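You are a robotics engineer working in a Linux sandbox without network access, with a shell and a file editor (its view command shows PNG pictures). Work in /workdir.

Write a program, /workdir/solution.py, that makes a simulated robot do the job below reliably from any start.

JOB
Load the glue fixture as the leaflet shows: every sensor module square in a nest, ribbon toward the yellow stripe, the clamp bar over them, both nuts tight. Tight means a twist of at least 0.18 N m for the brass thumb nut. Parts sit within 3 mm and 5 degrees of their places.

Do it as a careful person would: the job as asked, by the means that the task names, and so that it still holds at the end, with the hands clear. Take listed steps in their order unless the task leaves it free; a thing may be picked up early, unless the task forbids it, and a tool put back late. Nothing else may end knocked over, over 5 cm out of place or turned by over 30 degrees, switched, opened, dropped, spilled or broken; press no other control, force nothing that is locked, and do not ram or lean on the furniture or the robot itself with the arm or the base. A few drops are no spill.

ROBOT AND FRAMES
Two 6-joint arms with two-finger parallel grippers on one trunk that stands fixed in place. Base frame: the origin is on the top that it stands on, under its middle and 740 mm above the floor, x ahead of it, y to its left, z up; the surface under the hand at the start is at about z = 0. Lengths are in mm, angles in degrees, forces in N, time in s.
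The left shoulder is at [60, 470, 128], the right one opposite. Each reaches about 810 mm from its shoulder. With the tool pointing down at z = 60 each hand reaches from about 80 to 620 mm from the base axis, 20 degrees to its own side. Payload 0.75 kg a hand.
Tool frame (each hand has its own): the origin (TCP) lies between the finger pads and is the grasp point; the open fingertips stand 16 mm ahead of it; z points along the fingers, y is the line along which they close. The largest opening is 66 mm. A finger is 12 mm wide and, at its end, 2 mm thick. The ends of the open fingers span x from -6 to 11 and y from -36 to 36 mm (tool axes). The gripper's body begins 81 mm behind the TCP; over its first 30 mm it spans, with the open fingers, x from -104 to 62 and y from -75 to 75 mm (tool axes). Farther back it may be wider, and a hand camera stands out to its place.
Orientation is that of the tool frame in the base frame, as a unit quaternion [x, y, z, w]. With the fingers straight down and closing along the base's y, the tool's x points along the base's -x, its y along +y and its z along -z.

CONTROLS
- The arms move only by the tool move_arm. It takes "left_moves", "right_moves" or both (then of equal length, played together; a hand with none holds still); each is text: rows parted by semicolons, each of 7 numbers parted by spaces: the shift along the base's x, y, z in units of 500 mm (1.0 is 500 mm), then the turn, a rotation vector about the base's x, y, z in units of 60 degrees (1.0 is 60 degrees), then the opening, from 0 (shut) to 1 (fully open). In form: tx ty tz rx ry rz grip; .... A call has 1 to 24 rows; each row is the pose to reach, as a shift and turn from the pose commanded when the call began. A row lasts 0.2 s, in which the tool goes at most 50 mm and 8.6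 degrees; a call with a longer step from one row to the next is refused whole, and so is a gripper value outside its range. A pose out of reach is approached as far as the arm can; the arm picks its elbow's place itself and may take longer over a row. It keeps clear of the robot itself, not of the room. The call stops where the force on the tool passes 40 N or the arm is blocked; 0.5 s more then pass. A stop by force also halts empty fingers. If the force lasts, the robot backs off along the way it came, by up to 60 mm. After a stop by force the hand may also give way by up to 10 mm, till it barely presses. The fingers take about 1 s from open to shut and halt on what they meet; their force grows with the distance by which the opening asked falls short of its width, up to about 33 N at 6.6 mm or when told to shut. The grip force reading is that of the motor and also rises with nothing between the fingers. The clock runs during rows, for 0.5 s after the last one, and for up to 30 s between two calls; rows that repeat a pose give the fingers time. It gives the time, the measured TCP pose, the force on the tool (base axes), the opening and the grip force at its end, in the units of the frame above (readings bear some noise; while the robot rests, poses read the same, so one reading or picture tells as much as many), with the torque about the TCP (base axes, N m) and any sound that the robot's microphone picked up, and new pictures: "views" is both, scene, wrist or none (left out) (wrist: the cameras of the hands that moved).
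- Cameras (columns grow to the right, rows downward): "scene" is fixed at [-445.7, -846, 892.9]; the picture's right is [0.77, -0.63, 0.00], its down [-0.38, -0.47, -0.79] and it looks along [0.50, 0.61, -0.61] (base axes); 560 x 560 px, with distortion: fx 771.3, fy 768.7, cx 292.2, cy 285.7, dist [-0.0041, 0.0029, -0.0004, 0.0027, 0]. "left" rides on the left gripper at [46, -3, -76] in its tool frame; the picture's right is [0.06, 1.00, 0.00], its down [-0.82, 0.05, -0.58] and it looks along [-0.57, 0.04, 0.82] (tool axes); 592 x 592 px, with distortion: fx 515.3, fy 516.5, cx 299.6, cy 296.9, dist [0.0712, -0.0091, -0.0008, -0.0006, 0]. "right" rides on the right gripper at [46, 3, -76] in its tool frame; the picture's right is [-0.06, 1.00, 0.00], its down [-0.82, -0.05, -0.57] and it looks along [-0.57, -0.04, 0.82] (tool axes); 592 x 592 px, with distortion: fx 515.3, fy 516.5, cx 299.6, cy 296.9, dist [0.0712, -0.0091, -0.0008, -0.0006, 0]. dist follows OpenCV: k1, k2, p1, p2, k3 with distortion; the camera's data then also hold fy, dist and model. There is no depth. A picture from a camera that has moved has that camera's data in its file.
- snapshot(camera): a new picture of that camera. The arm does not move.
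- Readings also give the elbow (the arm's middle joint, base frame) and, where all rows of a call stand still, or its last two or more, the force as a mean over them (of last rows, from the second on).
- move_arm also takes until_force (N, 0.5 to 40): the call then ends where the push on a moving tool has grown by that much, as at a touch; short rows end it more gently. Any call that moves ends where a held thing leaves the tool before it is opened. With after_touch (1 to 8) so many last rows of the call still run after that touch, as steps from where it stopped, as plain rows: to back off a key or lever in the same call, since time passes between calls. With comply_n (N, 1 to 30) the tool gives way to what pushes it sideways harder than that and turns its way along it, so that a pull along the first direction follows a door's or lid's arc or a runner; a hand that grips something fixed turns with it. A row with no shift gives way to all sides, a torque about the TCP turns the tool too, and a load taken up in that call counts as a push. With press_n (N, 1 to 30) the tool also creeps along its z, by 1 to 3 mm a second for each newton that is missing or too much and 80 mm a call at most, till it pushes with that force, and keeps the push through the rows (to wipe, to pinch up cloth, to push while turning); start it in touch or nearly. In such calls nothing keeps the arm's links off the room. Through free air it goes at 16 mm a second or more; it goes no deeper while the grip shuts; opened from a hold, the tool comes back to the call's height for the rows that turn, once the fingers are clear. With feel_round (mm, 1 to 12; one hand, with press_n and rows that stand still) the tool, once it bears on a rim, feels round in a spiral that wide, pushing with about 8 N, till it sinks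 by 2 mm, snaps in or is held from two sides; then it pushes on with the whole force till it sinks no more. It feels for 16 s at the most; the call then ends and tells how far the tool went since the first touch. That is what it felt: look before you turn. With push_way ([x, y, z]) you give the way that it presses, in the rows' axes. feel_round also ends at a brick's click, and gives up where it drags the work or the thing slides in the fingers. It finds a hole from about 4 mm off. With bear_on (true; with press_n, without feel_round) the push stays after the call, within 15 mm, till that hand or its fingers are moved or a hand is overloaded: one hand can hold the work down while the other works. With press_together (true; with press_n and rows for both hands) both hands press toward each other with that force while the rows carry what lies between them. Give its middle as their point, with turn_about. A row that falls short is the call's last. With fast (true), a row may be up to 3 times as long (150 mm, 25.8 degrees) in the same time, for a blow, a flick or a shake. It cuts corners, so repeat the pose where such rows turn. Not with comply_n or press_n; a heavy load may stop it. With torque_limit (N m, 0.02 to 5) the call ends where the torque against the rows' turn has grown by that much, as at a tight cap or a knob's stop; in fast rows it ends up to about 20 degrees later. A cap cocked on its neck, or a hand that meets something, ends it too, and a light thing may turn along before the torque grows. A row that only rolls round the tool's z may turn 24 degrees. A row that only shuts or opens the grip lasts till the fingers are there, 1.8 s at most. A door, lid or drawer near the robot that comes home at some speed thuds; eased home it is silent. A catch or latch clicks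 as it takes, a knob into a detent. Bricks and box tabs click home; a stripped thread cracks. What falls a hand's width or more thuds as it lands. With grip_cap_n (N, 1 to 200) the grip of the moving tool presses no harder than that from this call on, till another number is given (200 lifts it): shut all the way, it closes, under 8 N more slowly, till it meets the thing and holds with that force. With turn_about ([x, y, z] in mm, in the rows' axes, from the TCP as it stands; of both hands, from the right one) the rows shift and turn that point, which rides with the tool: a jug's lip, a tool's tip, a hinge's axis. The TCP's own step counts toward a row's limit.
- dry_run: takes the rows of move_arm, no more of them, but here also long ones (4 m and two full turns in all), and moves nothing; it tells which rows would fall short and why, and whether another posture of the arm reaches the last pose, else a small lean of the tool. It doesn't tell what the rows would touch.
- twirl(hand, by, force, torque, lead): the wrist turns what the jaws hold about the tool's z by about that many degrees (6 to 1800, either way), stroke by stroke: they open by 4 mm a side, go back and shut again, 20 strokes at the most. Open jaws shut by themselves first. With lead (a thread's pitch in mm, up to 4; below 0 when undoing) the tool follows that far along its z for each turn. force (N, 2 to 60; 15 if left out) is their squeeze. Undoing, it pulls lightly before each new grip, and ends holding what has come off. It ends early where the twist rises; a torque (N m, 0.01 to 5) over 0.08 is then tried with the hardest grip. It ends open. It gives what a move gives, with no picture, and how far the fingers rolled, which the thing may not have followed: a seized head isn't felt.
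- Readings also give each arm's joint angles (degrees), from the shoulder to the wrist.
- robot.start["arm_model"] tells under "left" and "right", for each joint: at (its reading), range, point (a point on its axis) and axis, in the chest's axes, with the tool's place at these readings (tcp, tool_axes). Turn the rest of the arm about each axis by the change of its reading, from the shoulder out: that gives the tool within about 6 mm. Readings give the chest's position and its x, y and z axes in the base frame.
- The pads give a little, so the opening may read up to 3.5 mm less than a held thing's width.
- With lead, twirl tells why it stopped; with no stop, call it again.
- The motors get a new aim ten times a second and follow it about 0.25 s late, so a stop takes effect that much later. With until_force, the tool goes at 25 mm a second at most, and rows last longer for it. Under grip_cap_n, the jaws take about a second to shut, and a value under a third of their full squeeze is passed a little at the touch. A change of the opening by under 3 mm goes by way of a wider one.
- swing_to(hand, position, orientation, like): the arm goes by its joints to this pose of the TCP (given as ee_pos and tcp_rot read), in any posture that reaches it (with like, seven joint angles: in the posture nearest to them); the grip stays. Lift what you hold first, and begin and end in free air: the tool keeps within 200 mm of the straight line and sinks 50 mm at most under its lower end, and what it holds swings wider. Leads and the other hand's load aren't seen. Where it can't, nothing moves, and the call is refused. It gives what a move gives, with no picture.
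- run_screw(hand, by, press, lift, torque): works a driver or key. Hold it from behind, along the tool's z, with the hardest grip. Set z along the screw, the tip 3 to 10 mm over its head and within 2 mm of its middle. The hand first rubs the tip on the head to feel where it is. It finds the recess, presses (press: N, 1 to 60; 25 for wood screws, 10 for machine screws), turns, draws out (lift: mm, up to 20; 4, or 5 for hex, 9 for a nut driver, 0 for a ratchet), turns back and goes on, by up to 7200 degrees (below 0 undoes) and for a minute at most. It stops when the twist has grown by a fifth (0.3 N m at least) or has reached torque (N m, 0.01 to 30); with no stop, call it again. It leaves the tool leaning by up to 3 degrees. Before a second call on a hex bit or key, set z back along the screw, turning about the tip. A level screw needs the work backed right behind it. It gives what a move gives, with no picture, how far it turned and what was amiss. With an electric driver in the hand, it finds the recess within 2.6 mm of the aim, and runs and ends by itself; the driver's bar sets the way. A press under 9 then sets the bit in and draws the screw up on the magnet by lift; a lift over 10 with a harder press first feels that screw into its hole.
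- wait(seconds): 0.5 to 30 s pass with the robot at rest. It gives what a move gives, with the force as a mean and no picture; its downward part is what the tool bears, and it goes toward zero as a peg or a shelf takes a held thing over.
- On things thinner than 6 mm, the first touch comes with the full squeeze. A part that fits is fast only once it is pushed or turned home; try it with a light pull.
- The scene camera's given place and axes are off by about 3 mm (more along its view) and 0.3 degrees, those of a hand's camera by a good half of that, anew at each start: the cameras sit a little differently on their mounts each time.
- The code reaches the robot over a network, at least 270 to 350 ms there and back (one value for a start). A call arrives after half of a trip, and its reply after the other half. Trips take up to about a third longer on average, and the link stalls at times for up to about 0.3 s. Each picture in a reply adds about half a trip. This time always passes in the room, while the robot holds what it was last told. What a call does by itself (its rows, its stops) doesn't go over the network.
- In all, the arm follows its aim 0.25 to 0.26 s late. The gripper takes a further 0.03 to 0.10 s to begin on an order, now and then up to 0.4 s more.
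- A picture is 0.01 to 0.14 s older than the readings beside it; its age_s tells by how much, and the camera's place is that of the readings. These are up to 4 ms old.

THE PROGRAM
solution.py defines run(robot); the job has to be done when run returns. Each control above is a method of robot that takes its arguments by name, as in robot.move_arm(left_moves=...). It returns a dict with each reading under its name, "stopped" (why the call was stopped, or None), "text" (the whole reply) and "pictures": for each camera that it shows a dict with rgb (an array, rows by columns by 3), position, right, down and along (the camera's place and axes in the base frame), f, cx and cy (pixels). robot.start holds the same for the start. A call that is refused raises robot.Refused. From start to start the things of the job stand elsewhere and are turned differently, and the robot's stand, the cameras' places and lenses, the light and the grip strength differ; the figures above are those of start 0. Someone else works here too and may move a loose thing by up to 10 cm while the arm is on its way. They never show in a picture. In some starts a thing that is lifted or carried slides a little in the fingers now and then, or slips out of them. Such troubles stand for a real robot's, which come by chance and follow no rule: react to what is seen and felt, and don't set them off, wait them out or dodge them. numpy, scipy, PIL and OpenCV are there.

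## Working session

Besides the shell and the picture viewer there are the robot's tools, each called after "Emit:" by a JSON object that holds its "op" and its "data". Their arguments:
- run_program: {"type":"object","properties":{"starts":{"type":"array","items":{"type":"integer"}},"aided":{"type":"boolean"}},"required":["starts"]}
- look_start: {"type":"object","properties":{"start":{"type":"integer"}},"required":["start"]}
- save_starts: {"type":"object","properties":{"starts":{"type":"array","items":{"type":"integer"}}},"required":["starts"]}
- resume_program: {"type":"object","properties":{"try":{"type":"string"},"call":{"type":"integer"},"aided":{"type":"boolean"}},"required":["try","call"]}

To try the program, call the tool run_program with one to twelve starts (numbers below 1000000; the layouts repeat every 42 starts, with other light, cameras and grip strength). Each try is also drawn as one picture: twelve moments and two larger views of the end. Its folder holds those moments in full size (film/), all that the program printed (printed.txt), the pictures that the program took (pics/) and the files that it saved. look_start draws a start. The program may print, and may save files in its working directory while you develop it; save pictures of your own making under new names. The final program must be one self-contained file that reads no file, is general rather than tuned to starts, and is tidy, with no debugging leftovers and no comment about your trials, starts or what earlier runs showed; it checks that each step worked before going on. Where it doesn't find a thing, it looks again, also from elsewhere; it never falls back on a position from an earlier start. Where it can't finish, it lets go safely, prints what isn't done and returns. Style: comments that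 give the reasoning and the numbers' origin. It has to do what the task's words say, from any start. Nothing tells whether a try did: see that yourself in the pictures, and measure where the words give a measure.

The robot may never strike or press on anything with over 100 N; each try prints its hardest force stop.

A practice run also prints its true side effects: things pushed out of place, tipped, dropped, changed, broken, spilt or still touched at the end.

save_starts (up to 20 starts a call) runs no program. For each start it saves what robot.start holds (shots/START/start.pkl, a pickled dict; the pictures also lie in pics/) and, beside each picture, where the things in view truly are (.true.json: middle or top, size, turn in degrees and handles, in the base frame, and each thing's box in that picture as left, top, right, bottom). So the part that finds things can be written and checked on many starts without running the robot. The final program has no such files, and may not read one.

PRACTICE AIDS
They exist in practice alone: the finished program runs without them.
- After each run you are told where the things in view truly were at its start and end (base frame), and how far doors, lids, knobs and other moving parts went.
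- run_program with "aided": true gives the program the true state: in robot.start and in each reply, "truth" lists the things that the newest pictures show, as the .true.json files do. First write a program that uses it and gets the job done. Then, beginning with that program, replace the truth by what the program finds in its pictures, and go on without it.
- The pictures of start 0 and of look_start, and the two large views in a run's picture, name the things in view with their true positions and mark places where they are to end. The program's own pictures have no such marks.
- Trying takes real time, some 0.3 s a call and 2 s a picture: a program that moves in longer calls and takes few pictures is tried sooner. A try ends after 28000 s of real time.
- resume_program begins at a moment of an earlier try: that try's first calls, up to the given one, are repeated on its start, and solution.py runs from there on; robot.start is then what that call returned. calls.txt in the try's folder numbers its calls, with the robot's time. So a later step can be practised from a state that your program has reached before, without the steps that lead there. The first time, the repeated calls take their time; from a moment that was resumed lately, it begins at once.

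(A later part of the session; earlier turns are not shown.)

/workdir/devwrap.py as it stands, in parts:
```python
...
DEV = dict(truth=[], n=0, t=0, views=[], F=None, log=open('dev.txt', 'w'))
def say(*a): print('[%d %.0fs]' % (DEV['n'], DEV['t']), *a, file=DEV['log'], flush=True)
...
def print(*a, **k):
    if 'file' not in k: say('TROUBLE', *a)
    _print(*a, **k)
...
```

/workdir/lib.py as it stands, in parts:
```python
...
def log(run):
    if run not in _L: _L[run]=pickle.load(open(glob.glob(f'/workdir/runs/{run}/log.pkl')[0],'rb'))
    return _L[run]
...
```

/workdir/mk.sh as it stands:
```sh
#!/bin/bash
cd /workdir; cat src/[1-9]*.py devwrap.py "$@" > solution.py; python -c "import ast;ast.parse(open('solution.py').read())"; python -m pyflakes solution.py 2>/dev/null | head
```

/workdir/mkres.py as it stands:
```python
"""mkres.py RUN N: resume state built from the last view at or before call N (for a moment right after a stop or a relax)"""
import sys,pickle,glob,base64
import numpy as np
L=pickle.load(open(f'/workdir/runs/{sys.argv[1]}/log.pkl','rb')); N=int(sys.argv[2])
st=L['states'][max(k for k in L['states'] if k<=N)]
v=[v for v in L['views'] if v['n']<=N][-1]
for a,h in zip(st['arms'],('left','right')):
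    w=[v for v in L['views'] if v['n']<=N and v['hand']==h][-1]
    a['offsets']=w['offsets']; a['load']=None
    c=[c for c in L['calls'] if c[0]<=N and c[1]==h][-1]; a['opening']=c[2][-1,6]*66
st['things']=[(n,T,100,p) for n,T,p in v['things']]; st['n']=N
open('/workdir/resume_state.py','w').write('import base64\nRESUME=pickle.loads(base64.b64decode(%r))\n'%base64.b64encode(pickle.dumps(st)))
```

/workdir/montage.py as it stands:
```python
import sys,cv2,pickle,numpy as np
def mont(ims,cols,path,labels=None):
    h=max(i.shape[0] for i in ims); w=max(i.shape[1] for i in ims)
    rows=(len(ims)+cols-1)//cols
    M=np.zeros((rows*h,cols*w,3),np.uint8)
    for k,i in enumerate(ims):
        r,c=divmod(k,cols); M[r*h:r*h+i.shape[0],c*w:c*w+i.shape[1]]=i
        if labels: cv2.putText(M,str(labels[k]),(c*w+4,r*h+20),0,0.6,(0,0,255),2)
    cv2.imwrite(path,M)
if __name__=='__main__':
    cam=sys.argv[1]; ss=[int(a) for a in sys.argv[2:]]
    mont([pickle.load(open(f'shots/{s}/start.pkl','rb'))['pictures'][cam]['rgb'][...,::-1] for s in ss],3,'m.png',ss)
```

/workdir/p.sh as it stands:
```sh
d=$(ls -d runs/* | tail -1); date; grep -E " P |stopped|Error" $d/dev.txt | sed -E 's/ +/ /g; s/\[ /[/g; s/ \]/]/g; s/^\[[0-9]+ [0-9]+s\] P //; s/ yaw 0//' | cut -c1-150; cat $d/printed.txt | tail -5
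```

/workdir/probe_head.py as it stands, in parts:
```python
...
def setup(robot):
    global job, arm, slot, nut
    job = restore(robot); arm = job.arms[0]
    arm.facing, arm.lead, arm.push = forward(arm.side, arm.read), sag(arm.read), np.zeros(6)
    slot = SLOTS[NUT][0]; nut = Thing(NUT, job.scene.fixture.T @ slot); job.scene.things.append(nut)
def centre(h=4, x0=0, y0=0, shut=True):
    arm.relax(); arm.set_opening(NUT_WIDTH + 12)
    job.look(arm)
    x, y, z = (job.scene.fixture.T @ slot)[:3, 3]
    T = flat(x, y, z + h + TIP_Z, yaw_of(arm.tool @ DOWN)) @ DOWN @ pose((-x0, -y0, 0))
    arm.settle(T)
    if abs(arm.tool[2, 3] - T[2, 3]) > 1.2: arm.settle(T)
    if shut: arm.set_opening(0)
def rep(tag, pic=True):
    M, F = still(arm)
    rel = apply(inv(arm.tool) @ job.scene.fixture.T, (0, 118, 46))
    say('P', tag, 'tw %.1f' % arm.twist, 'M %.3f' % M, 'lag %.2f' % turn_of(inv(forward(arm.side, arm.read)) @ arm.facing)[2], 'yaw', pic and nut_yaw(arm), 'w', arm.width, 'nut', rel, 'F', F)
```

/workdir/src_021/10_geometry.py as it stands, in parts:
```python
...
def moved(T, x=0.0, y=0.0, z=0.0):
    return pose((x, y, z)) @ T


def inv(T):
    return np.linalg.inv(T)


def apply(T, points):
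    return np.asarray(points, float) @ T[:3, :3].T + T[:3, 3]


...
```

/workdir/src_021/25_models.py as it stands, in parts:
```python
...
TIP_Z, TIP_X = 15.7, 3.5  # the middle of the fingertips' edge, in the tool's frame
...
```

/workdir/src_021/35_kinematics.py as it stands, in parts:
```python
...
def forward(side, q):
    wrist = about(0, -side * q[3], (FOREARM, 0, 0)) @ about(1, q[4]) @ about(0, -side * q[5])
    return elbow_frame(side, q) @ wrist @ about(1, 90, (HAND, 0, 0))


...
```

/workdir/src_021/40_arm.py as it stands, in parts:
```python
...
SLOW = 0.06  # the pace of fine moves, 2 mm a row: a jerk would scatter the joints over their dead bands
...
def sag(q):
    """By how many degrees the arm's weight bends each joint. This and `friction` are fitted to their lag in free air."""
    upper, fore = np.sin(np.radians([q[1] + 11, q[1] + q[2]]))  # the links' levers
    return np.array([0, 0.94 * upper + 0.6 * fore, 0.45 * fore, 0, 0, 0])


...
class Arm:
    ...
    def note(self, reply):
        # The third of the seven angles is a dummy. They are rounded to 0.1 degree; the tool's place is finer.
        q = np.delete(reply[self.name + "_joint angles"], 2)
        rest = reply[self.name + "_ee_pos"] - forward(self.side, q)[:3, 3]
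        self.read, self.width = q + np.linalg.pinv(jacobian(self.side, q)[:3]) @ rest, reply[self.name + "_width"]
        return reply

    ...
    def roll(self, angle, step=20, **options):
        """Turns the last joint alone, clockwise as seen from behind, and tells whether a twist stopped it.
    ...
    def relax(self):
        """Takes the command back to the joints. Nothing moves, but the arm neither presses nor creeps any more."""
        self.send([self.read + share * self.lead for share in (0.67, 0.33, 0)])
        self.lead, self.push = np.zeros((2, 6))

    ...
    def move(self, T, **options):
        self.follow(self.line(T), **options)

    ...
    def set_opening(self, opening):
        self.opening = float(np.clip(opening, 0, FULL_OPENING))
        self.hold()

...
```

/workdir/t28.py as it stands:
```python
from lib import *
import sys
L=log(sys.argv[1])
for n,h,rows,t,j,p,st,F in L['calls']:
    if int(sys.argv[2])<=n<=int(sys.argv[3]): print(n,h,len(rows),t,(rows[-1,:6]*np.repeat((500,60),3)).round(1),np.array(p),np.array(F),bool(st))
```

```bash
cd /workdir && sed -n '360,470p' runs/022_start7/dev.txt | grep -E "roll|stopped" | cut -c1-200 | sed -E 's/ +/ /g' | head -70; sed -n '670,692p' runs/022_start7/dev.txt | cut -c1-200| sed -E 's/ +/ /g'
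```

```text
[358 864s] roll 319 0.08 False twist 160.2 M 0.03 tips [ 0.1 117.7 39.6] tilt 0.7 w 25.2 lag [-0.5 1.1 0.2] F [2.4, -3.4, 0.5]
[361 871s] roll -319 False twist -159.6 M 0.02 tips [ -0.4 119. 39.4] tilt 0.7 w 37.1 lag [ 0.3 1.4 -0.5] F [-0.3, 0.3, -2.0]
[368 891s] roll 320 0.08 False twist 159.7 M -0.01 tips [ -0.2 117.9 41.2] tilt 0.3 w 24.6 lag [-0.6 1.3 0.2] F [-1.6, 3.1, -0.1]
[371 898s] roll -319 False twist -159.2 M 0.00 tips [ 0.4 117.8 41.4] tilt 0.4 w 37.3 lag [ 0.1 1.4 -0.5] F [-1.7, 2.7, -1.9]
[375 912s] roll 319 0.08 False twist 159.7 M -0.04 tips [ 0.3 117.8 41.4] tilt 0.5 w 24.4 lag [-0.5 1.2 0.2] F [-2.5, 2.8, 1.1]
[378 919s] roll -320 False twist -160.0 M 0.01 tips [ 1.2 116.7 41.4] tilt 0.8 w 37.6 lag [ 0.2 1.1 -0.3] F [-1.4, 1.5, 0.4]
[383 930s] move_arm stopped: stopped in row 11 (left hand): the torque grew by the amount asked; the commanded pose is now the measured one
[383 930s] roll 320 0.08 True twist -70.6 M 0.13 tips [ -0.2 118.3 41.3] tilt 0.4 w 24.3 lag [-0. -0. -0.] F [1.3, -0.5, 1.4]
[391 946s] roll 14 0.27 False twist -59.3 M -0.31 tips [ -0.9 118.2 44.1] tilt 0.3 w 24.6 lag [ 0.7 -0.7 3. ] F [-0.9, -0.8, 0.6]
[402 966s] roll 14 0.26363636363636367 False twist -43.1 M -0.06 tips [ -1.3 118.2 41.7] tilt 0.9 w 25.0 lag [-0.2 -0.6 1.6] F [-0.6, -1.0, -0.3]
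[410 980s] roll 14 0.25727272727272726 False twist -29.9 M -0.19 tips [ 0.5 117.7 42.2] tilt 1.3 w 24.6 lag [-0.2 -0.9 2.8] F [-3.0, 1.1, -0.4]
[420 999s] roll 14 0.2509090909090909 False twist -15.4 M -0.16 tips [ -0.2 117.9 42.9] tilt 1.8 w 25.2 lag [-0.7 -0.7 2.2] F [-2.4, 2.6, -0.9]
[423 1004s] roll -145 False twist -161.2 M 0.00 tips [ 2.1 119.8 45. ] tilt 0.3 w 37.1 lag [-0.5 1.2 1. ] F [-0.7, 0.5, -0.4]
[429 1015s] move_arm stopped: stopped in row 3 (left hand): the torque grew by the amount asked; the commanded pose is now the measured one
[429 1015s] roll 321 0.08 True twist -147.8 M 0.08 tips [ -0.4 114.8 40.6] tilt 0.4 w 24.4 lag [-0. 0. 0.] F [1.2, -2.0, 0.0]
[439 1034s] roll 14 0.24454545454545457 False twist -134.9 M -0.16 tips [ -1.2 115.9 41.8] tilt 0.9 w 25.1 lag [ 0.3 -0.3 1.8] F [1.2, -5.2, 0.7]
[446 1047s] roll 14 0.2381818181818182 False twist -120.6 M -0.24 tips [ 0.1 120.4 41.5] tilt 1.1 w 24.9 lag [ 0.6 -0.1 2.1] F [-0.3, 0.1, 0.4]
[455 1065s] roll 14 0.23181818181818184 False twist -108.3 M -0.17 tips [ -2.2 116. 40.2] tilt 0.7 w 24.8 lag [ 0.7 -0.6 2.1] F [-2.5, 0.8, 0.7]
[463 1080s] roll 14 0.22545454545454546 False twist -93.6 M -0.12 tips [ -2.1 117.3 41. ] tilt 0.4 w 24.4 lag [ 1.2 -0.6 1.6] F [-4.2, 4.2, 0.0]
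[466 1085s] roll -67 False twist -160.6 M -0.01 tips [ -1.6 115.9 41.1] tilt 0.6 w 37.5 lag [-0. 0.5 0.6] F [2.3, -1.0, -0.6]
[476 1104s] move_arm stopped: stopped in row 3 (left hand): the torque grew by the amount asked; the commanded pose is now the measured one
[476 1104s] roll 319 0.08 True twist -143.8 M 0.08 tips [ -0.6 114.7 42.6] tilt 0.9 w 24.6 lag [ 0. -0. 0.] F [2.3, -2.4, 0.6]
[485 1121s] roll 14 0.21909090909090911 False twist -132.0 M -0.11 tips [ -1.4 115.1 42. ] tilt 0.6 w 24.2 lag [ 0.4 -0.1 1.8] F [-1.1, -2.1, 0.3]
[492 1134s] roll 14 0.21272727272727274 False twist -118.1 M -0.19 tips [ -1. 117.8 41.1] tilt 0.4 w 24.2 lag [ 0.8 -0.1 2.3] F [-1.8, 0.2, -0.7]
[718 1594s] thumb nut 1.31/127 moved [-0.1 0.1 0.3 0.2 0.1 -0. ] at [ -1.3 118. 65.2 0.3 0.3 -89.7] true [ -2. 118. 64.5] yaw -104 tilt 0
[718 1594s] fixture 0.95/341 [0.4 0.2 0.4 0.1 1.2 0.1]
[718 1594s] off_slot [ 1.8 28.8] rel [ 0. -1.8 28.8 0.3 0.4 0.2] tips [-3.4 -0.1 2.4]
[720 1598s] thumb nut 1.34/127 moved [-0. 0. 0. 0.1 0. -0. ] at [ 0.1 118.5 57.2 0.1 -0.7 -90.3] true [ 0. 118. 56.5] yaw -104 tilt 1
[720 1598s] fixture 0.95/345 [ 0.3 0.3 -0. 0.1 0.7 0. ]
[720 1598s] off_slot [ 0.4 21.2] rel [-0.3 -0.2 21.2 0.7 -0.5 -0.4] tips [-3.4 -0.2 2.4]
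[721 1601s] slow [-0.9 0.8 -0.9 0.1 -0.1 -0.1]
[722 1603s] slow [-0.4 0.6 -3.8 0.3 0.2 -0. ]
[723 1605s] slow [ 0. 0.2 -2.1 0.1 -0. 0. ]
[724 1607s] slow [ 0. 0. -2. 0.1 0.1 0.1]
[725 1608s] slow [ 0. 0. -1.9 0.1 0. 0.1]
[726 1610s] slow [ 0. 0.1 -1.9 0.1 0. 0.1]
[726 1610s] nudge from [-1.2 1.7 -2.2 0.6 0.2 0.3]
[731 1620s] settled [-0.9 0.8 -2.3 0.2 -0.1 -0.3]
[732 1621s] thumb nut 1.41/126 moved [-0.5 0.1 2.6 0.5 0.8 -0. ] at [ 0.9 117.7 51.4 0.8 0.2 -89.8] true [ 1. 117. 50.5] yaw -104 tilt 0
[732 1621s] fixture 0.95/315 [ 0.2 -0. 0.2 0. 0.5 -0. ]
[732 1621s] off_slot [ 0.7 15.3] rel [ 0.3 0.7 15.3 0.4 0.7 0.2] tips [-2.9 -0.2 -0.3]
[733 1625s] slow [ 0. 0. -4.3 0.1 0. -0. ]
[734 1626s] move_arm stopped: stopped in row 4 (left hand): the force on the tool passed its limit at 43 N (the readings are from after the stop); the commanded pose is now the measured one
[734 1626s] TROUBLE Trying anew: the left arm was stopped (stopped in row 4 (left hand): the force on the tool passed its limit at 43 N (the readings are from after the stop); the commanded pose is no
[735 1628s] PUT ASIDE
[735 1628s] SET DOWN [170. 160. 0. 0. 0. 0.3]
[738 1635s] thumb nut 1.30/127 moved [-0.1 -0.1 0.2 -0.3 0.1 0. ] at [-91.7 106.6 67.3 -0.1 -0.1 0.1] true [-91. 107. 66.5] yaw -14 tilt 1
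```

```bash
cd /workdir && ./p.sh
```

```text
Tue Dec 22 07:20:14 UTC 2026
air cw tw -67.7 M 0.036 lag 0.35 w 37.3 nut [-1. 0.4 11.8] F [-0.6 -0.9 3.1]
air cw tw -62.3 M -0.042 lag 0.89 w 37.3 nut [-0.5 0.9 12.6] F [-1. -2.5 2.1]
air ccw tw -68.1 M 0.005 lag 0.63 w 37.3 nut [-0.1 1.5 13.6] F [0.1 -0.7 2.3]
air ccw tw -73.9 M -0.051 lag 0.36 w 37.3 nut [0.1 1.9 14.] F [0.2 -0.8 1.3]
undone tw -119.6 M -0.009 lag 0.41 yaw -160.0 w 24.4 nut [0.2 -0.8 11.] F [-0.5 -0.2 -0.4]
cw tw -114.9 M -0.037 lag 1.15 yaw -165.0 w 24.5 nut [-0.8 -0.5 11.2] F [0.1 -0.6 -1.6]
cw tw -108.8 M -0.074 lag 1.05 yaw -171.0 w 24.5 nut [-0.8 -0.6 11.2] F [0.4 2.5 -0.7]
cw tw -102.4 M -0.036 lag 0.98 yaw -177.0 w 24.5 nut [-0.8 -0.6 11.1] F [-0.4 1.7 -2.1]
cw tw -99.4 M -0.036 lag 0.98 yaw 180.0 w 24.5 nut [-0.9 -0.6 11.1] F [0.3 1.5 -1.8]
cw tw -96.7 M -0.086 lag 1.27 yaw 177.0 w 24.5 nut [-1. -0.6 11.1] F [-0.3 2.8 -1.8]
cw tw -93.8 M -0.094 lag 1.26 yaw 174.0 w 24.5 nut [-0.9 -0.6 11.1] F [-0.6 1.3 -2.1]
cw tw -90.2 M -0.056 lag 0.98 yaw 171.0 w 24.6 nut [-1. -0.6 11.1] F [0.6 0.7 -1.5]
cw tw -87.5 M -0.075 lag 1.16 yaw 168.0 w 24.6 nut [-1. -0.7 11.1] F [-0.8 2.6 -3.]
cw tw -84.6 M -0.055 lag 1.26 yaw 165.0 w 24.6 nut [-1.1 -0.6 11.1] F [1.2 2. -1.]
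cw tw -81.2 M -0.084 lag 1.19 yaw 162.0 w 24.6 nut [-1. -0.6 11.] F [0.8 2.2 -1.]
cw tw -78.2 M -0.066 lag 1.19 yaw 159.0 w 24.6 nut [-1.2 -0.6 11.] F [0.7 2.7 -1.2]
cw tw -75.4 M -0.066 lag 1.36 yaw 157.0 w 24.6 nut [-1.5 -0.7 10.9] F [0.2 1.4 -1.7]
cw tw -72.2 M -0.084 lag 1.16 yaw 154.0 w 24.6 nut [-1.5 -0.6 10.9] F [1.4 1.5 -2.4]
cw tw -69.0 M -0.113 lag 1.25 yaw 151.0 w 24.6 nut [-1.6 -0.6 10.9] F [1.2 3.7 -1.5]
cw tw -65.9 M -0.176 lag 1.16 yaw 149.0 w 24.6 nut [-1.6 -0.5 10.9] F [-0. 1.8 -1.4]
cw tw -63.4 M -0.128 lag 1.65 yaw 148.0 w 24.6 nut [-1.6 -0.5 10.9] F [2.3 5.9 -1.2]
cw tw -60.2 M -0.133 lag 1.45 yaw 146.0 w 24.4 nut [-1.7 -0.5 10.9] F [1.2 2.8 -1.2]
cw tw -57.5 M -0.146 lag 1.73 yaw 145.0 w 24.4 nut [-2.1 -0.4 10.8] F [3.8 5.7 -0.8]
cw tw -54.0 M -0.143 lag 1.61 yaw 143.0 w 24.6 nut [-2.1 -0.4 11.] F [4.7 5. -1.4]
cw tw -50.8 M -0.135 lag 1.47 yaw 143.0 w 24.7 nut [-2.5 -0.4 10.9] F [4. 4.6 -1.3]
cw tw -48.0 M -0.154 lag 1.62 yaw 142.0 w 24.7 nut [-3.1 -0.3 10.9] F [6.2 5.9 -0.9]
pull tw -47.5 M -0.027 lag 0.34 yaw 142.0 w 24.9 nut [0. 0.1 7.5] F [-0.8 -1.2 -0.3]
pull tw -47.6 M -0.082 lag 0.46 w 25.1 nut [-0.2 -0. 8.4] F [0.1 0.1 7.1]
pull tw -47.7 M -0.060 lag 0.50 w 25.0 nut [-0.4 0. 9.4] F [0.1 -1.1 6.8]
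pull tw -47.7 M -0.032 lag 0.52 w 25.0 nut [-0.3 -0. 10.5] F [-1.5 -1.8 13.6]
pull tw -47.7 M -0.029 lag 0.41 w 25.0 nut [-0.7 -0. 12.1] F [-2.5 -3.1 13.8]
pull tw -47.8 M -0.030 lag 0.51 w 25.0 nut [-0.7 0.1 12.8] F [-3.7 -3.9 13.8]
pull tw -47.8 M -0.041 lag 0.45 w 25.0 nut [-1.1 -0.1 14.6] F [-2.1 -3.8 14.2]
pull tw -47.9 M 0.019 lag 0.55 w 25.0 nut [-1.2 0. 15.6] F [-3. -3.7 14.5]
pull tw -47.9 M -0.080 lag 0.55 w 24.9 nut [-1.4 -0.2 17.2] F [-3.6 -4.3 14.9]
side tw -47.7 M -0.044 lag 0.47 yaw 142.0 w 25.1 nut [0.2 -0.1 11.2] F [-2.7 -2.3 -1.]
side tw -47.7 M 0.064 lag 0.22 w 25.1 nut [0.2 -0.1 11.3] F [-6.9 -9.8 4.]
side tw -47.7 M -0.033 lag 0.22 w 25.1 nut [0.1 -0.2 11.3] F [-8.1 -11.6 6.6]
side tw -47.6 M -0.001 lag 0.24 w 25.1 nut [0.1 -0.2 11.5] F [-10.1 -16.6 8.9]
side tw -47.2 M -0.007 lag 0.05 w 25.1 nut [-0.4 -0. 11.9] F [-11. -18.6 8.5]
side tw -46.9 M 0.012 lag -0.20 w 25.1 nut [-1. -0.2 12.4] F [-11. -22. 8.6]
side tw -46.0 M -0.003 lag -0.83 w 25.1 nut [-2.2 0.2 13.8] F [-11.3 -20.8 8.9]
side tw -45.3 M 0.056 lag -1.59 w 22.0 nut [-8.1 -0.1 15.2] F [-6.3 -21.6 4.4]
[533 1218s] move_arm stopped: stopped in row 10 (left hand): the held thing left the tool; the commanded pose is now the measured one
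 raise Trouble(f"the {self.name} arm was stopped ({stopped})")
<run_path>.Trouble: the left arm was stopped (stopped in row 10 (left hand): the held thing left the tool; the commanded pose is now the measured one)
 raise Trouble(f"the {self.name} arm was stopped ({stopped})")
<run_path>.Trouble: the left arm was stopped (stopped in row 10 (left hand): the held thing left the tool; the commanded pose is now the measured one)
    r = arm.play([np.zeros(6)] * n); R = forward(arm.side, arm.read)[:3, :3]
  File "solution.py", line 622, in play
    raise Trouble(f"the {self.name} arm was stopped ({stopped})")
<run_path>.Trouble: the left arm was stopped (stopped in row 10 (left hand): the held thing left the tool; the commanded pose is now the measured one)
```

```bash
cd /workdir && grep -nE "passed its limit" runs/022_start17/dev.txt runs/022_start3/dev.txt | cut -c1-170 | head -12; python - <<'E'
from lib import *
L=log('022_start7'); 
for k,v in L['start'].items(): print(k, str(v)[:300].replace('\n',' | '))
E
```

```text
runs/022_start17/dev.txt:384:[402 919s] move_arm stopped: stopped in row 4 (left hand): the force on the tool passed its limit at 41 N (the readings are from after the st
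runs/022_start17/dev.txt:385:[402 919s] TROUBLE Trying anew: the left arm was stopped (stopped in row 4 (left hand): the force on the tool passed its limit at 41 N (the r
runs/022_start17/dev.txt:388:[404 922s] move_arm stopped: stopped in row 4 (left hand): the force on the tool passed its limit at 51 N (the readings are from after the st
runs/022_start17/dev.txt:389:[404 922s] TROUBLE Trying anew: the left arm was stopped (stopped in row 4 (left hand): the force on the tool passed its limit at 51 N (the r
runs/022_start17/dev.txt:392:[406 925s] move_arm stopped: stopped in row 4 (left hand): the force on the tool passed its limit at 46 N (the readings are from after the st
runs/022_start17/dev.txt:393:[406 925s] TROUBLE Trying anew: the left arm was stopped (stopped in row 4 (left hand): the force on the tool passed its limit at 46 N (the r
runs/022_start17/dev.txt:396:[408 928s] move_arm stopped: stopped in row 4 (left hand): the force on the tool passed its limit at 46 N (the readings are from after the st
runs/022_start17/dev.txt:397:[408 928s] TROUBLE Trying anew: the left arm was stopped (stopped in row 4 (left hand): the force on the tool passed its limit at 46 N (the r
runs/022_start17/dev.txt:400:[410 930s] move_arm stopped: stopped in row 4 (left hand): the force on the tool passed its limit at 58 N (the readings are from after the st
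runs/022_start17/dev.txt:401:[410 930s] TROUBLE Trying anew: the left arm was stopped (stopped in row 4 (left hand): the force on the tool passed its limit at 58 N (the r
runs/022_start17/dev.txt:404:[412 933s] move_arm stopped: stopped in row 4 (left hand): the force on the tool passed its limit at 77 N (the readings are from after the st
runs/022_start17/dev.txt:405:[412 933s] TROUBLE Trying anew: the left arm was stopped (stopped in row 4 (left hand): the force on the tool passed its limit at 77 N (the r
stopped None
text time_s: 0.0 | left_ee_pos: [292.9, 198.3, 288.0] | left_tcp_rot: [0.002, 1.0, 0.005, -0.004] | left_wrist_force: [-0.1, 0.6, -0.7] | left_moment: [0.0, -0.03, 0.03] | left_width: 65.8 | left_grasp_force: 0.1 | left_joint angles: [49.4, 1.4, 0.0, 76.8, 0.0, 102.6, 49.2] | left_elbow: [101.0, 417.8, 427.4] | right_ee_p
time_s 0.0
left_ee_pos [292.9, 198.3, 288.0]
left_tcp_rot [0.002, 1.0, 0.005, -0.004]
left_wrist_force [-0.1, 0.6, -0.7]
left_moment [0.0, -0.03, 0.03]
left_width 65.8
left_grasp_force 0.1
left_joint angles [49.4, 1.4, 0.0, 76.8, 0.0, 102.6, 49.2]
left_elbow [101.0, 417.8, 427.4]
right_ee_pos [345.9, -71.3, 224.7]
right_tcp_rot [-0.002, 1.0, -0.007, -0.005]
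right_wrist_force [0.5, -1.3, -1.3]
right_moment [0.0, 0.01, -0.03]
right_width 66.2
right_grasp_force 0.1
right_joint angles [54.3, 30.0, 0.0, 47.3, 0.1, 103.8, 54.1]
right_elbow [176.2, -309.8, 359.0]
chest position [-0.1, 0.0, 128.1]
chest axes [[1.0, -0.0002, 0.0], [0.0002, 1.0, 0.0], [0.0, 0.0, 1.0]]
truth [{'name': 'sensor module', 'centre': [379.0, 374.0, 14.0], 'size': [34.0, 22.0, 27.0], 'yaw': 126.0, 'tilt': 0, 'foot_top_z': [0.0, 27.0]}, {'name': 'sensor module', 'centre': [103.0, 150.0, 14.0], 'size': [34.0, 22.0, 27.0], 'yaw': -99.0, 'tilt': 0, 'foot_top_z': [0.0, 27.0]}, {'name': 'sensor modu
arm_model {'left': {'at': [49.39, 1.43, 0.0, 76.78, 0.01, 102.59, 49.15], 'range': [[-175.0, 175.0], [-104.0, 70.0], [0.0, 0.0], [2.0, 178.0], [-175.0, 175.0], [-105.0, 126.0], [-175.0, 175.0]], 'point': [[60.0, 470.0, -48.0], [60.0, 470.0, 0.0], [60.0, 470.0, 0.0], [103.6, 419.1, 298.5], [231.1, 270.5, 339.3
```

```bash
cd /workdir && python t28.py 022_start17 392 416; sed -n '366,392p' runs/022_start17/dev.txt | cut -c1-200| sed -E 's/ +/ /g'; python - <<'E'
from lib import *
L=log('022_start7'); 
for t in L['views'][-1]['truth']: print(t)
for v in L['views']:
    if 380<v['n']<520:
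        print(v['n'],[t for t in v['truth'] if 'nut' in t['name']])
E
```

```text
392 left 4 894.6 [-0.   2.2 -8.2 -0.5 -0.7 -0.3] [262.5 171.5  60.8] [ 0.3 -4.5 12.4] False
393 left 4 896.3 [-0.1  0.9 -5.6  0.2  0.5 -0.2] [262.7 171.1  58.5] [-2.5 -1.3 14. ] False
394 left 5 898.1 [-0.1 -0.  -6.5 -0.   0.  -0.1] [263.2 171.   51.9] [-0.9 -1.6 17.5] False
395 left 3 899.6 [ 1.  -2.4  5.1 -0.6 -0.5 -0.1] [263.2 171.   51.8] [-1.1 -1.8  9.8] False
396 left 6 901.6 [-0.2  2.1 -0.   0.5  0.1  0.5] [263.2 171.   51.7] [ 1.8 -7.6  7. ] False
397 left 5 903.5 [-0.4  1.6 -0.   0.5  0.1  0. ] [263.2 171.   51.8] [ 2.2 -8.   2.2] False
398 left 5 905.4 [-0.4  1.6 -0.   0.5  0.1  0. ] [263.2 171.   51.8] [ 2.2 -9.  -0.9] False
399 left 5 907.2 [-0.4  1.6 -0.   0.4  0.1  0. ] [263.1 171.2  51.9] [  3.2 -11.3  -3.2] False
400 left 1 908.3 [ 0.  0.  0. -0.  0. -0.] [263.  171.4  51.9] [  3.4 -11.1  -1.6] False
401 left 5 917.3 [  0.1   2.1 -12.2   0.1  -0.4   0.3] [262.7 171.4  51.1] [-2.8 -3.9 27.3] False
402 left 4 919.4 [ 1.2  0.9 -6.2  0.1 -0.1 -0.2] [262.7 171.3  51. ] [ 1.6 -1.1  2.9] True
403 left 1 920.4 [ 0.  0.  0.  0.  0. -0.] [262.7 171.3  51. ] [ 0.3 -1.6  1.9] False
404 left 5 922.1 [ 2.8 -4.4 41.  -1.7 -1.   0.2] [262.6 171.4  51.1] [-0.6  0.  -0.6] True
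405 left 1 923.2 [0. 0. 0. 0. 0. 0.] [262.6 171.4  51.1] [ 0.3 -0.1 -0.6] False
406 left 5 925.0 [ 3.1 -4.2 40.8 -1.7 -1.1  0.3] [262.6 171.4  51.1] [ 1.2 -1.4  1.7] True
407 left 1 926.0 [ 0.  0.  0. -0. -0.  0.] [262.6 171.4  51. ] [ 0.8 -2.   2. ] False
408 left 5 927.7 [ 2.9 -4.3 40.8 -1.7 -1.1  0.2] [262.6 171.5  51. ] [ 0.9 -2.4  1.8] True
409 left 1 928.7 [ 0.  0.  0.  0. -0.  0.] [262.6 171.5  51. ] [ 1.1 -0.5  2.1] False
410 left 5 930.5 [ 3.  -4.3 40.9 -1.7 -1.1  0.2] [262.5 171.7  51.1] [0.4 0.2 0.9] True
411 left 1 931.6 [ 0.  0.  0.  0.  0. -0.] [262.5 171.6  51.1] [ 1.  -0.8 -0.3] False
412 left 5 933.3 [ 3.2 -4.2 40.7 -1.6 -1.2  0.4] [262.4 171.8  51.3] [ 0.1 -0.8  2.7] True
413 left 1 934.4 [ 0.  0.  0.  0. -0. -0.] [262.4 171.8  51.3] [ 1.3 -0.5  3. ] False
414 left 5 936.1 [ 3.  -4.3 40.5 -1.7 -1.1  0.2] [262.4 171.9  51.3] [ 0.8 -1.2  0.4] True
415 left 1 937.2 [ 0.  0.  0.  0. -0.  0.] [262.4 171.9  51.2] [ 1.2 -1.7  1.2] False
416 left 5 939.0 [ 3.  -4.3 40.5 -1.7 -1.1  0.3] [262.4 171.9  51.2] [ 1.3 -2.2  1.5] True
[384 873s] slow [-0.7 0.7 1.9 0.1 0. 0.1]
[385 875s] slow [-0. 1.1 4.7 0. 0. 0.3]
[385 875s] nudge from [-0. 1.1 0.7 0. 0. 0.3]
[390 884s] settled [ 0.9 0.1 0.2 -0.5 -0. -0.1]
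[391 885s] thumb nut 0.30/127 moved [ 0.5 -0.1 -1.3 -1.1 -0.2 -0. ] at [ -0.7 117.6 45. -0.6 0.7 -60. ] true [ 0. 118. 41.5] yaw 2 tilt 0
[391 885s] thumb nut 1.10/127 moved [ 0.6 -0.4 11.2 -0.6 0.6 0. ] at [ -0.9 117.2 57.4 0.3 1.2 -60. ] true [ -1. 118. 56.5] yaw -122 tilt 0
[391 885s] fixture 0.94/237 [-0.1 0.4 -0.3 0.1 0.1 -0. ]
[391 885s] off_slot [ 1.3 21.6] rel [ 0.4 -1.2 21.6 -0.3 1. 0.1] tips [-3.7 0.6 -8.5]
[392 895s] slow [ 0.6 1.1 -5.1 0.2 0.2 -0.1]
[393 896s] slow [ 0.3 1.5 -2.8 0.4 0.4 0.2]
[394 898s] slow [-0.7 0. 0.1 0.1 0.1 0.1]
[394 898s] nudge from [-0.3 1.6 -0.2 0.5 0.5 0.3]
[399 907s] settled [-0.1 1.3 -0.1 -0. 0.7 0.2]
[400 908s] thumb nut 0.37/127 moved [-0.3 -0.1 -3.9 -0.8 2.1 0. ] at [ -0.1 117.1 42.7 0.8 1.9 -60.2] true [ 0. 118. 41.5] yaw 1 tilt 0
[400 908s] thumb nut 1.16/127 moved [-0.7 -0.4 11.1 -1.1 1.1 0. ] at [ -0.7 117.3 57.7 -0. 1.1 -60.2] true [ -1. 118. 56.5] yaw -124 tilt 0
[400 908s] fixture 0.92/218 [ 0.5 0.4 0.4 -0. 0.5 0.1]
[400 908s] off_slot [ 1.5 21.6] rel [ 0.4 -1.4 21.6 -0.5 0.9 -0.3] tips [ -2.6 1.3 -19.7]
[401 917s] slow [ 1.3 0.9 -6.3 0.1 -0.2 -0.1]
[402 919s] move_arm stopped: stopped in row 4 (left hand): the force on the tool passed its limit at 41 N (the readings are from after the stop); the commanded pose is now the measured one
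[402 919s] TROUBLE Trying anew: the left arm was stopped (stopped in row 4 (left hand): the force on the tool passed its limit at 41 N (the readings are from after the stop); the commanded pose is now
[403 920s] PUT ASIDE
[403 920s] SET DOWN [170. 160. 0. 0. 0. -0.4]
[404 922s] move_arm stopped: stopped in row 4 (left hand): the force on the tool passed its limit at 51 N (the readings are from after the stop); the commanded pose is now the measured one
[404 922s] TROUBLE Trying anew: the left arm was stopped (stopped in row 4 (left hand): the force on the tool passed its limit at 51 N (the readings are from after the stop); the commanded pose is now
[405 923s] PUT ASIDE
[405 923s] SET DOWN [170. 160. 0. 0. 0. -0.4]
[406 925s] move_arm stopped: stopped in row 4 (left hand): the force on the tool passed its limit at 46 N (the readings are from after the stop); the commanded pose is now the measured one
{'name': 'sensor module', 'centre': [259.0, 125.0, 30.0], 'size': [34.0, 22.0, 27.0], 'yaw': 0.0, 'tilt': 0, 'foot_top_z': [16.0, 43.0]}
{'name': 'sensor module', 'centre': [260.0, 75.0, 30.0], 'size': [34.0, 22.0, 27.0], 'yaw': 0.0, 'tilt': 0, 'foot_top_z': [16.0, 43.0]}
{'name': 'sensor module', 'centre': [260.0, 24.0, 30.0], 'size': [34.0, 22.0, 27.0], 'yaw': 0.0, 'tilt': 0, 'foot_top_z': [16.0, 43.0]}
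{'name': 'sensor module', 'centre': [261.0, -26.0, 30.0], 'size': [34.0, 22.0, 27.0], 'yaw': 0.0, 'tilt': 0, 'foot_top_z': [16.0, 43.0]}
{'name': 'clamp bar', 'centre': [260.0, 50.0, 32.0], 'size': [260.0, 46.0, 8.0], 'yaw': -90.0, 'tilt': 0, 'foot_top_z': [28.0, 36.0]}
{'name': 'brass thumb nut', 'centre': [263.0, 163.0, 58.0], 'size': [26.0, 26.0, 15.0], 'yaw': -82.0, 'tilt': 0, 'foot_top_z': [51.0, 66.0]}
{'name': 'brass thumb nut', 'centre': [260.0, 168.0, 43.0], 'size': [26.0, 26.0, 15.0], 'yaw': 135.0, 'tilt': 0, 'foot_top_z': [36.0, 51.0]}
{'name': 'blue carrier tray', 'centre': [260.0, 335.0, 4.0], 'size': [200.0, 90.0, 8.0], 'yaw': -90.0, 'tilt': 0, 'foot_top_z': [0.0, 8.0]}
513 [{'name': 'brass thumb nut', 'centre': [136.0, -114.0, 8.0], 'size': [26.0, 26.0, 15.0], 'yaw': -10.0, 'tilt': 0, 'foot_top_z': [0.0, 15.0]}, {'name': 'brass thumb nut', 'centre': [260.0, 168.0, 43.0], 'size': [26.0, 26.0, 15.0], 'yaw': 140.0, 'tilt': 0, 'foot_top_z': [36.0, 51.0]}]
515 [{'name': 'brass thumb nut', 'centre': [136.0, -114.0, 8.0], 'size': [26.0, 26.0, 15.0], 'yaw': -10.0, 'tilt': 0, 'foot_top_z': [0.0, 15.0]}, {'name': 'brass thumb nut', 'centre': [260.0, 168.0, 43.0], 'size': [26.0, 26.0, 15.0], 'yaw': 140.0, 'tilt': 0, 'foot_top_z': [36.0, 51.0]}]
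```

```bash
cd /workdir && python - <<'E'
from lib import *
for r,a,b in (('022_start17',350,440),('022_start3',330,440)):
    L=log(r)
    for v in L['views']:
        if a<v['n']<b:
            print(r,v['n'],v['hand'],v['width'],[(t['centre'],t['yaw']) for t in v['truth'] if 'nut' in t['name']], v['load'] and apply(inv(v['load'][1]),(TIP_X,0,TIP_Z)))
E
sed -n '400,410p' runs/022_start17/calls.txt | cut -c1-300
```

```text
022_start17 351 right 25.1 [([260.0, 168.0, 49.0], 2.0), ([115.0, -318.0, 20.0], -61.0)] [-1.31 -2.34  3.21]
022_start17 354 right 25.1 [([260.0, 168.0, 49.0], 2.0), ([120.0, 4.0, 71.0], -92.0)] [-1.54 -2.59  2.94]
022_start17 356 right 25.1 [([260.0, 168.0, 49.0], 2.0), ([120.0, 1.0, 23.0], -92.0)] [-1.46 -2.54  2.8 ]
022_start17 363 right 37.0 [([260.0, 168.0, 49.0], 2.0), ([119.0, 3.0, 8.0], -92.0)] None
022_start17 367 left 65.6 [([260.0, 168.0, 49.0], 2.0), ([119.0, 3.0, 8.0], -92.0)] None
022_start17 369 left 43.6 [([260.0, 168.0, 49.0], 2.0), ([119.0, 3.0, 8.0], -92.0)] None
022_start17 376 left 25.0 [([260.0, 168.0, 49.0], 2.0), ([118.0, 3.0, 19.0], -92.0)] [-2.45 -0.    2.55]
022_start17 379 left 25.0 [([260.0, 168.0, 49.0], 2.0), ([261.0, 169.0, 74.0], -122.0)] [-3.35  0.01  3.18]
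022_start17 381 left 25.0 [([260.0, 168.0, 49.0], 2.0), ([259.0, 169.0, 64.0], -122.0)] [-3.13  0.11  2.7 ]
022_start17 391 left 25.1 [([260.0, 168.0, 49.0], 2.0), ([259.0, 168.0, 64.0], -122.0)] [-3.18  0.12  2.68]
022_start17 400 left 24.1 [([260.0, 168.0, 49.0], 1.0), ([259.0, 168.0, 64.0], -124.0)] [-3.71  0.57 -8.54]
022_start3 333 left 24.3 [([372.0, -163.0, 8.0], 0.0), ([211.0, 217.0, 54.0], 107.0)] [-1.73 -2.9   0.24]
022_start3 345 left 65.8 [([372.0, -163.0, 8.0], 0.0), ([210.0, 218.0, 49.0], 48.0)] None
022_start3 348 right 66.4 [([372.0, -163.0, 8.0], 0.0), ([210.0, 218.0, 49.0], 48.0)] None
022_start3 350 right 43.0 [([372.0, -163.0, 8.0], 0.0), ([210.0, 218.0, 49.0], 48.0)] None
022_start3 357 right 25.1 [([372.0, -163.0, 18.0], 0.0), ([210.0, 218.0, 49.0], 48.0)] [-2.33 -0.    3.29]
022_start3 360 right 25.1 [([118.0, 28.0, 71.0], 0.0), ([210.0, 218.0, 49.0], 48.0)] [-3.06  0.05  3.96]
022_start3 362 right 25.1 [([122.0, 29.0, 22.0], 0.0), ([210.0, 218.0, 49.0], 48.0)] [-2.93  0.01  3.74]
022_start3 369 right 36.6 [([121.0, 29.0, 8.0], 0.0), ([210.0, 218.0, 49.0], 48.0)] None
022_start3 373 left 65.8 [([121.0, 29.0, 8.0], 0.0), ([210.0, 218.0, 49.0], 48.0)] None
022_start3 375 left 43.6 [([121.0, 29.0, 8.0], 0.0), ([210.0, 218.0, 49.0], 48.0)] None
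022_start3 382 left 24.8 [([120.0, 30.0, 17.0], 0.0), ([210.0, 218.0, 49.0], 48.0)] [-2.84  0.    2.36]
022_start3 385 left 24.8 [([213.0, 216.0, 76.0], -60.0), ([210.0, 218.0, 49.0], 48.0)] [-3.54  0.03  2.59]
022_start3 387 left 24.8 [([210.0, 219.0, 64.0], -60.0), ([210.0, 218.0, 49.0], 48.0)] [-3.44  0.13  2.4 ]
022_start3 396 left 24.3 [([210.0, 218.0, 64.0], -64.0), ([210.0, 218.0, 49.0], 46.0)] [-3.35  0.12  2.24]
400 908.3 s move_arm
401 917.3 s move_arm
402 919.4 s move_arm
403 920.4 s move_arm
404 922.1 s move_arm
405 923.2 s move_arm
406 925.0 s move_arm
407 926.0 s move_arm
408 927.7 s move_arm
409 928.7 s move_arm
410 930.5 s move_arm
```

```bash
cd /workdir && python mkres.py 022_start7 383 && cat > probe.py <<'E'
def resync():
    arm.note(DEV['r']); arm.facing, arm.lead, arm.push = forward(arm.side, arm.read), sag(arm.read), np.zeros(6)
def undo(a=45):
    centre(); arm.roll(-a, 5); rep('undone')
def dev_main(robot):
    setup(robot)
    rep('start')
    for k in range(3):
        centre(shut=False)
        r = robot.twirl(hand='left', by=90, force=60, torque=0.25, lead=1)
        say('P twirl', r['text'].replace('\n', ' | ')[:420], '...', r['text'].replace('\n', ' | ')[-500:])
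        resync(); arm.opening = arm.width
        rep('after twirl')
E
./mk.sh resume_state.py probe_head.py probe.py
```

```text
(no output)
```

Emit:
{"op": "resume_program", "data": {"try": "022_start7", "call": 383, "aided": true}}

```text
start 7: the program ran to its end; ended at 1064 s after 38 calls; force stops 0; side effects: none; picture: runs/027_start7/film.png
truly, at the start (base frame, mm): sensor module middle [379.0, 374.0, 14.0], turned 126.0 degrees; sensor module middle [103.0, 150.0, 14.0], turned -99.0 degrees; sensor module middle [343.0, 71.0, 14.0], turned 164.0 degrees; sensor module middle [262.0, 24.0, 33.0], turned -81.0 degrees; clamp bar middle [297.0, -258.0, 4.0], turned 81.0 degrees; brass thumb nut middle [136.0, -114.0, 8.0], turned -10.0 degrees; brass thumb nut middle [355.0, -52.0, 8.0], turned 9.0 degrees; leaflet middle [546.0, -61.0, 133.0], turned -97.0 degrees; blue carrier tray middle [260.0, 335.0, 4.0], turned -90.0 degrees
truly, at the end (base frame, mm): sensor module middle [260.0, 125.0, 30.0], turned 0.0 degrees; sensor module middle [259.0, 76.0, 30.0], turned 0.0 degrees; sensor module middle [260.0, 24.0, 30.0], turned 0.0 degrees; sensor module middle [261.0, -25.0, 30.0], turned 0.0 degrees; clamp bar middle [260.0, 49.0, 32.0], turned -90.0 degrees; brass thumb nut middle [136.0, -114.0, 8.0], turned -10.0 degrees; brass thumb nut middle [260.0, 168.0, 43.0], turned 136.0 degrees; blue carrier tray middle [260.0, 335.0, 4.0], turned -90.0 degrees; leaflet middle [546.0, -61.0, 133.0], turned -97.0 degrees
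n.py", line 1792, in g
    r = f(s, *a, **k)
  File "solution.py", line 685, in move
    self.follow(self.line(T), **options)
    ~~~~~~~~~~~^^^^^^^^^^^^^^^^^^^^^^^^^
  File "solution.py", line 667, in follow
    self.send(part)
    ~~~~~~~~~^^^^^^
  File "solution.py", line 626, in send
    reply = self.play(self.moves(commands), **options)
  File "solution.py", line 622, in play
    raise Trouble(f"the {self.name} arm was stopped ({stopped})")
<run_path>.Trouble: the left arm was stopped (stopped in row 8 (left hand): the held thing left the tool; the commanded pose is now the measured one)
```

```bash
cd /workdir && d=$(ls -d runs/* | tail -1); grep -E " P |stopped|Error" $d/dev.txt | cut -c1-1100
```

```text
[388 930s] P start tw -73.8 M 0.034 lag 0.20 yaw 155.0 w 24.2 nut [-0.9 -0.7 10.2] F [ 0.2 -1.8 -1.5]
[400 982s] twirl stopped: the twist at the wrist rose to the torque asked for
[400 982s] P twirl time_s: 981.8 | left_ee_pos: [259.4, 166.7, 57.0] | left_tcp_rot: [-0.026, 0.999, -0.026, -0.014] | left_wrist_force: [1.3, -0.9, 0.1] | left_mean force: [0.74, -0.8, -0.05] | left_moment: [-0.02, 0.02, 0.04] | left_width: 65.8 | left_grasp_force: 0.1 | left_joint angles: [55.0, 8.6, 0.0, 113.5, 3.6, 56.4, 56.1] | left_elbow: [118.7, 388.4, 414.0] | right_ee_pos: [329.6, -471.8, 301.5] | right_tcp_rot: [-0.498, 0.864 ... tcp_rot: [-0.498, 0.864, -0.039, 0.067] | right_wrist_force: [1.0, 0.3, -0.7] | right_mean force: [-0.07, 0.01, -0.06] | right_moment: [0.0, 0.0, -0.01] | right_width: 36.5 | right_grasp_force: 0.1 | right_joint angles: [-0.4, -21.3, 0.0, 97.8, 0.0, 94.5, -60.3] | right_elbow: [5.1, -465.8, 429.0] | chest position: [-0.1, 0.0, 128.1] | chest axes: [[1.0, 0.0, 0.0], [0.0, 1.0, 0.0], [0.0, 0.0, 1.0]] | fingers rolled: 42.0 | strokes: 2 | stopped: the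 twist at the wrist rose to the torque asked for
[402 986s] P after twirl tw -56.1 M -0.033 lag -0.04 yaw 141.0 w 65.8 nut [ 1.1 -0.9 10. ] F [-0.3 -0.8 -0.4]
[415 1052s] twirl stopped: the twist at the wrist rose to the torque asked for
[415 1052s] P twirl time_s: 1052.4 | left_ee_pos: [255.6, 168.4, 42.9] | left_tcp_rot: [0.498, 0.867, -0.011, -0.009] | left_wrist_force: [0.0, 1.3, 0.3] | left_mean force: [-0.2, 1.15, 1.08] | left_moment: [0.13, 0.06, 0.01] | left_width: 66.0 | left_grasp_force: 0.1 | left_joint angles: [56.2, 10.6, 0.0, 113.8, 2.0, 56.1, -4.8] | left_elbow: [123.8, 375.2, 409.0] | right_ee_pos: [329.6, -471.8, 301.5] | right_tcp_rot: [-0.498, 0.864,  ... tcp_rot: [-0.498, 0.864, -0.039, 0.067] | right_wrist_force: [0.0, 0.3, 0.1] | right_mean force: [-0.01, -0.16, 0.13] | right_moment: [-0.01, 0.01, 0.0] | right_width: 36.5 | right_grasp_force: 0.0 | right_joint angles: [-0.4, -21.3, 0.0, 97.8, 0.0, 94.5, -60.3] | right_elbow: [5.1, -465.8, 429.0] | chest position: [-0.1, 0.0, 128.1] | chest axes: [[1.0, 0.0, 0.0], [0.0, 1.0, 0.0], [0.0, 0.0, 1.0]] | fingers rolled: 38.0 | strokes: 2 | stopped: the twist at the wrist rose to the torque asked for
[417 1056s] P after twirl tw 4.8 M 0.037 lag -0.01 yaw 136.0 w 66.0 nut [-3.4  0.8 -4. ] F [ 1.3  0.9 -1.6]
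[421 1064s] move_arm stopped: stopped in row 8 (left hand): the held thing left the tool; the commanded pose is now the measured one
    raise Trouble(f"the {self.name} arm was stopped ({stopped})")
<run_path>.Trouble: the left arm was stopped (stopped in row 8 (left hand): the held thing left the tool; the commanded pose is now the measured one)
    raise Trouble(f"the {self.name} arm was stopped ({stopped})")
<run_path>.Trouble: the left arm was stopped (stopped in row 8 (left hand): the held thing left the tool; the commanded pose is now the measured one)
```

```bash
cd /workdir && cat > probe.py <<'E'
def resync():
    arm.note(DEV['r']); arm.facing, arm.lead, arm.push = forward(arm.side, arm.read), sag(arm.read), np.zeros(6)
def undo(a=45):
    centre(); arm.roll(-a, 5); rep('undone')
def dev_main(robot):
    setup(robot)
    rep('start')
    for lim in (0.10, 0.12, 0.14, 0.16, 0.18, 0.2):
        centre()
        t0 = arm.twist
        r = arm.roll(20, 2, torque_limit=lim); rep('lim %.2f %s %.1f' % (lim, r, arm.twist - t0))
    undo(40)
    centre(19, x0=3.5, shut=False); arm.set_opening(19); rep('over')
    for k in range(12):
        arm.move(moved(arm.aim, z=-2.5), touching=True, pace=SLOW); rep('press', 0)
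        if abs(DEV['r']['left_wrist_force'][2]) > 27: break
    for k in range(10):
        arm.roll(8, 2); rep('cw')
    arm.relax()
E
./mk.sh resume_state.py probe_head.py probe.py
```

```text
(no output)
```

Emit:
{"op": "resume_program", "data": {"try": "022_start7", "call": 383, "aided": true}}

```text
start 7: the program ran to its end; ended at 1218 s after 154 calls; force stops 0; side effects: none; picture: runs/028_start7/film.png
truly, at the start (base frame, mm): sensor module middle [379.0, 374.0, 14.0], turned 126.0 degrees; sensor module middle [103.0, 150.0, 14.0], turned -99.0 degrees; sensor module middle [343.0, 71.0, 14.0], turned 164.0 degrees; sensor module middle [262.0, 24.0, 33.0], turned -81.0 degrees; clamp bar middle [297.0, -258.0, 4.0], turned 81.0 degrees; brass thumb nut middle [136.0, -114.0, 8.0], turned -10.0 degrees; brass thumb nut middle [355.0, -52.0, 8.0], turned 9.0 degrees; leaflet middle [546.0, -61.0, 133.0], turned -97.0 degrees; blue carrier tray middle [260.0, 335.0, 4.0], turned -90.0 degrees
truly, at the end (base frame, mm): sensor module middle [260.0, 125.0, 30.0], turned 0.0 degrees; sensor module middle [259.0, 76.0, 30.0], turned 0.0 degrees; sensor module middle [260.0, 24.0, 30.0], turned 0.0 degrees; sensor module middle [261.0, -25.0, 30.0], turned 0.0 degrees; clamp bar middle [260.0, 49.0, 32.0], turned -90.0 degrees; brass thumb nut middle [136.0, -114.0, 8.0], turned -10.0 degrees; brass thumb nut middle [260.0, 168.0, 43.0], turned 140.0 degrees; blue carrier tray middle [260.0, 335.0, 4.0], turned -90.0 degrees; leaflet middle [546.0, -61.0, 133.0], turned -97.0 degrees
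```

```bash
cd /workdir && ./p.sh
```

```text
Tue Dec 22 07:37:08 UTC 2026
start tw -73.8 M 0.034 lag 0.20 yaw 155.0 w 24.2 nut [-0.9 -0.7 10.2] F [0.2 -1.8 -1.5]
[400 951s] move_arm stopped: stopped in row 4 (left hand): the torque grew by the amount asked; the commanded pose is now the measured one
lim 0.10 True 5.2 tw -69.1 M -0.005 lag 0.12 yaw 151.0 w 24.5 nut [-0.4 -0.7 9.4] F [-0.3 -1.1 -1.2]
lim 0.12 False 19.1 tw -49.5 M -0.146 lag 1.18 yaw 143.0 w 24.9 nut [-2.3 -0.3 12.2] F [0.1 -0.8 0.1]
lim 0.14 False 18.7 tw -30.3 M -0.113 lag 1.29 yaw 142.0 w 24.3 nut [-0.9 0.2 10.2] F [-0.2 -1.3 0.5]
[441 1029s] move_arm stopped: stopped in row 4 (left hand): the torque grew by the amount asked; the commanded pose is now the measured one
lim 0.16 True 1.7 tw -27.7 M -0.001 lag 0.25 yaw 142.0 w 24.3 nut [-0.3 0.3 10.9] F [-1.9 -0.5 -0.7]
[457 1057s] move_arm stopped: stopped in row 3 (left hand): the torque grew by the amount asked; the commanded pose is now the measured one
lim 0.18 True 1.3 tw -26.8 M -0.041 lag 0.19 yaw 142.0 w 24.6 nut [-0.5 0. 10.7] F [-0.4 -0.6 -0.4]
lim 0.20 False 19.8 tw -7.3 M -0.089 lag 0.67 yaw 141.0 w 24.8 nut [0.4 0.2 10.1] F [2.5 0.3 -0.3]
undone tw -47.3 M 0.082 lag -0.63 yaw 155.0 w 24.6 nut [1.3 -0.1 10.7] F [-1.3 0.1 0.5]
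over tw -47.1 M -0.052 lag -0.08 yaw 156.0 w 18.5 nut [4.3 0.6 24.9] F [-0.2 0.7 1.6]
press tw -47.1 M -0.056 lag -0.12 w 18.5 nut [4.3 0.8 22.3] F [0.2 -0.2 -2.5]
press tw -47.1 M -0.034 lag -0.12 w 18.5 nut [4. 0.5 20.9] F [2.1 0.5 -7.2]
press tw -47.1 M -0.000 lag -0.14 w 18.5 nut [4. 0.5 20.9] F [2.9 1.8 -13.1]
press tw -47.1 M 0.014 lag -0.17 w 19.0 nut [4.1 0.9 20.9] F [2.8 3.5 -14.1]
press tw -47.1 M 0.032 lag -0.11 w 19.4 nut [4.1 1. 20.8] F [4.4 3. -20.7]
press tw -47.1 M 0.018 lag -0.14 w 20.1 nut [4.2 1.4 20.8] F [6.4 5.3 -28.2]
cw tw -39.6 M -0.046 lag 0.45 yaw 149.0 w 20.3 nut [4.3 1.8 20.7] F [7.4 4. -32.4]
cw tw -31.9 M -0.139 lag 0.76 yaw 148.0 w 19.6 nut [3.3 1.8 21.] F [7. 2.4 -29.4]
cw tw -23.7 M -0.179 lag 0.67 yaw 147.0 w 19.2 nut [2.7 2.1 21.] F [9.8 2. -26.1]
cw tw -15.9 M -0.195 lag 0.92 yaw 146.0 w 18.6 nut [2.2 2.8 20.6] F [11.5 -0.5 -28.6]
cw tw -7.5 M -0.196 lag 0.54 yaw 145.0 w 18.2 nut [1.8 2.9 20.6] F [14. -1.6 -27.7]
cw tw 0.4 M -0.218 lag 0.85 yaw 144.0 w 17.9 nut [1.7 3.1 20.6] F [16.4 -4.1 -28.1]
cw tw 8.5 M -0.206 lag 0.73 yaw 143.0 w 17.4 nut [1.4 3.1 20.6] F [15.5 -6.8 -27.7]
cw tw 16.6 M -0.221 lag 0.84 yaw 142.0 w 16.9 nut [1.4 2.9 20.7] F [13.9 -8.3 -30.7]
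cw tw 24.8 M -0.245 lag 0.85 yaw 141.0 w 16.6 nut [1.4 2.7 20.8] F [15.3 -11.8 -27.1]
cw tw 32.4 M -0.270 lag 1.16 yaw 140.0 w 15.7 nut [1.5 2.7 20.9] F [12.6 -12.5 -30.8]
```

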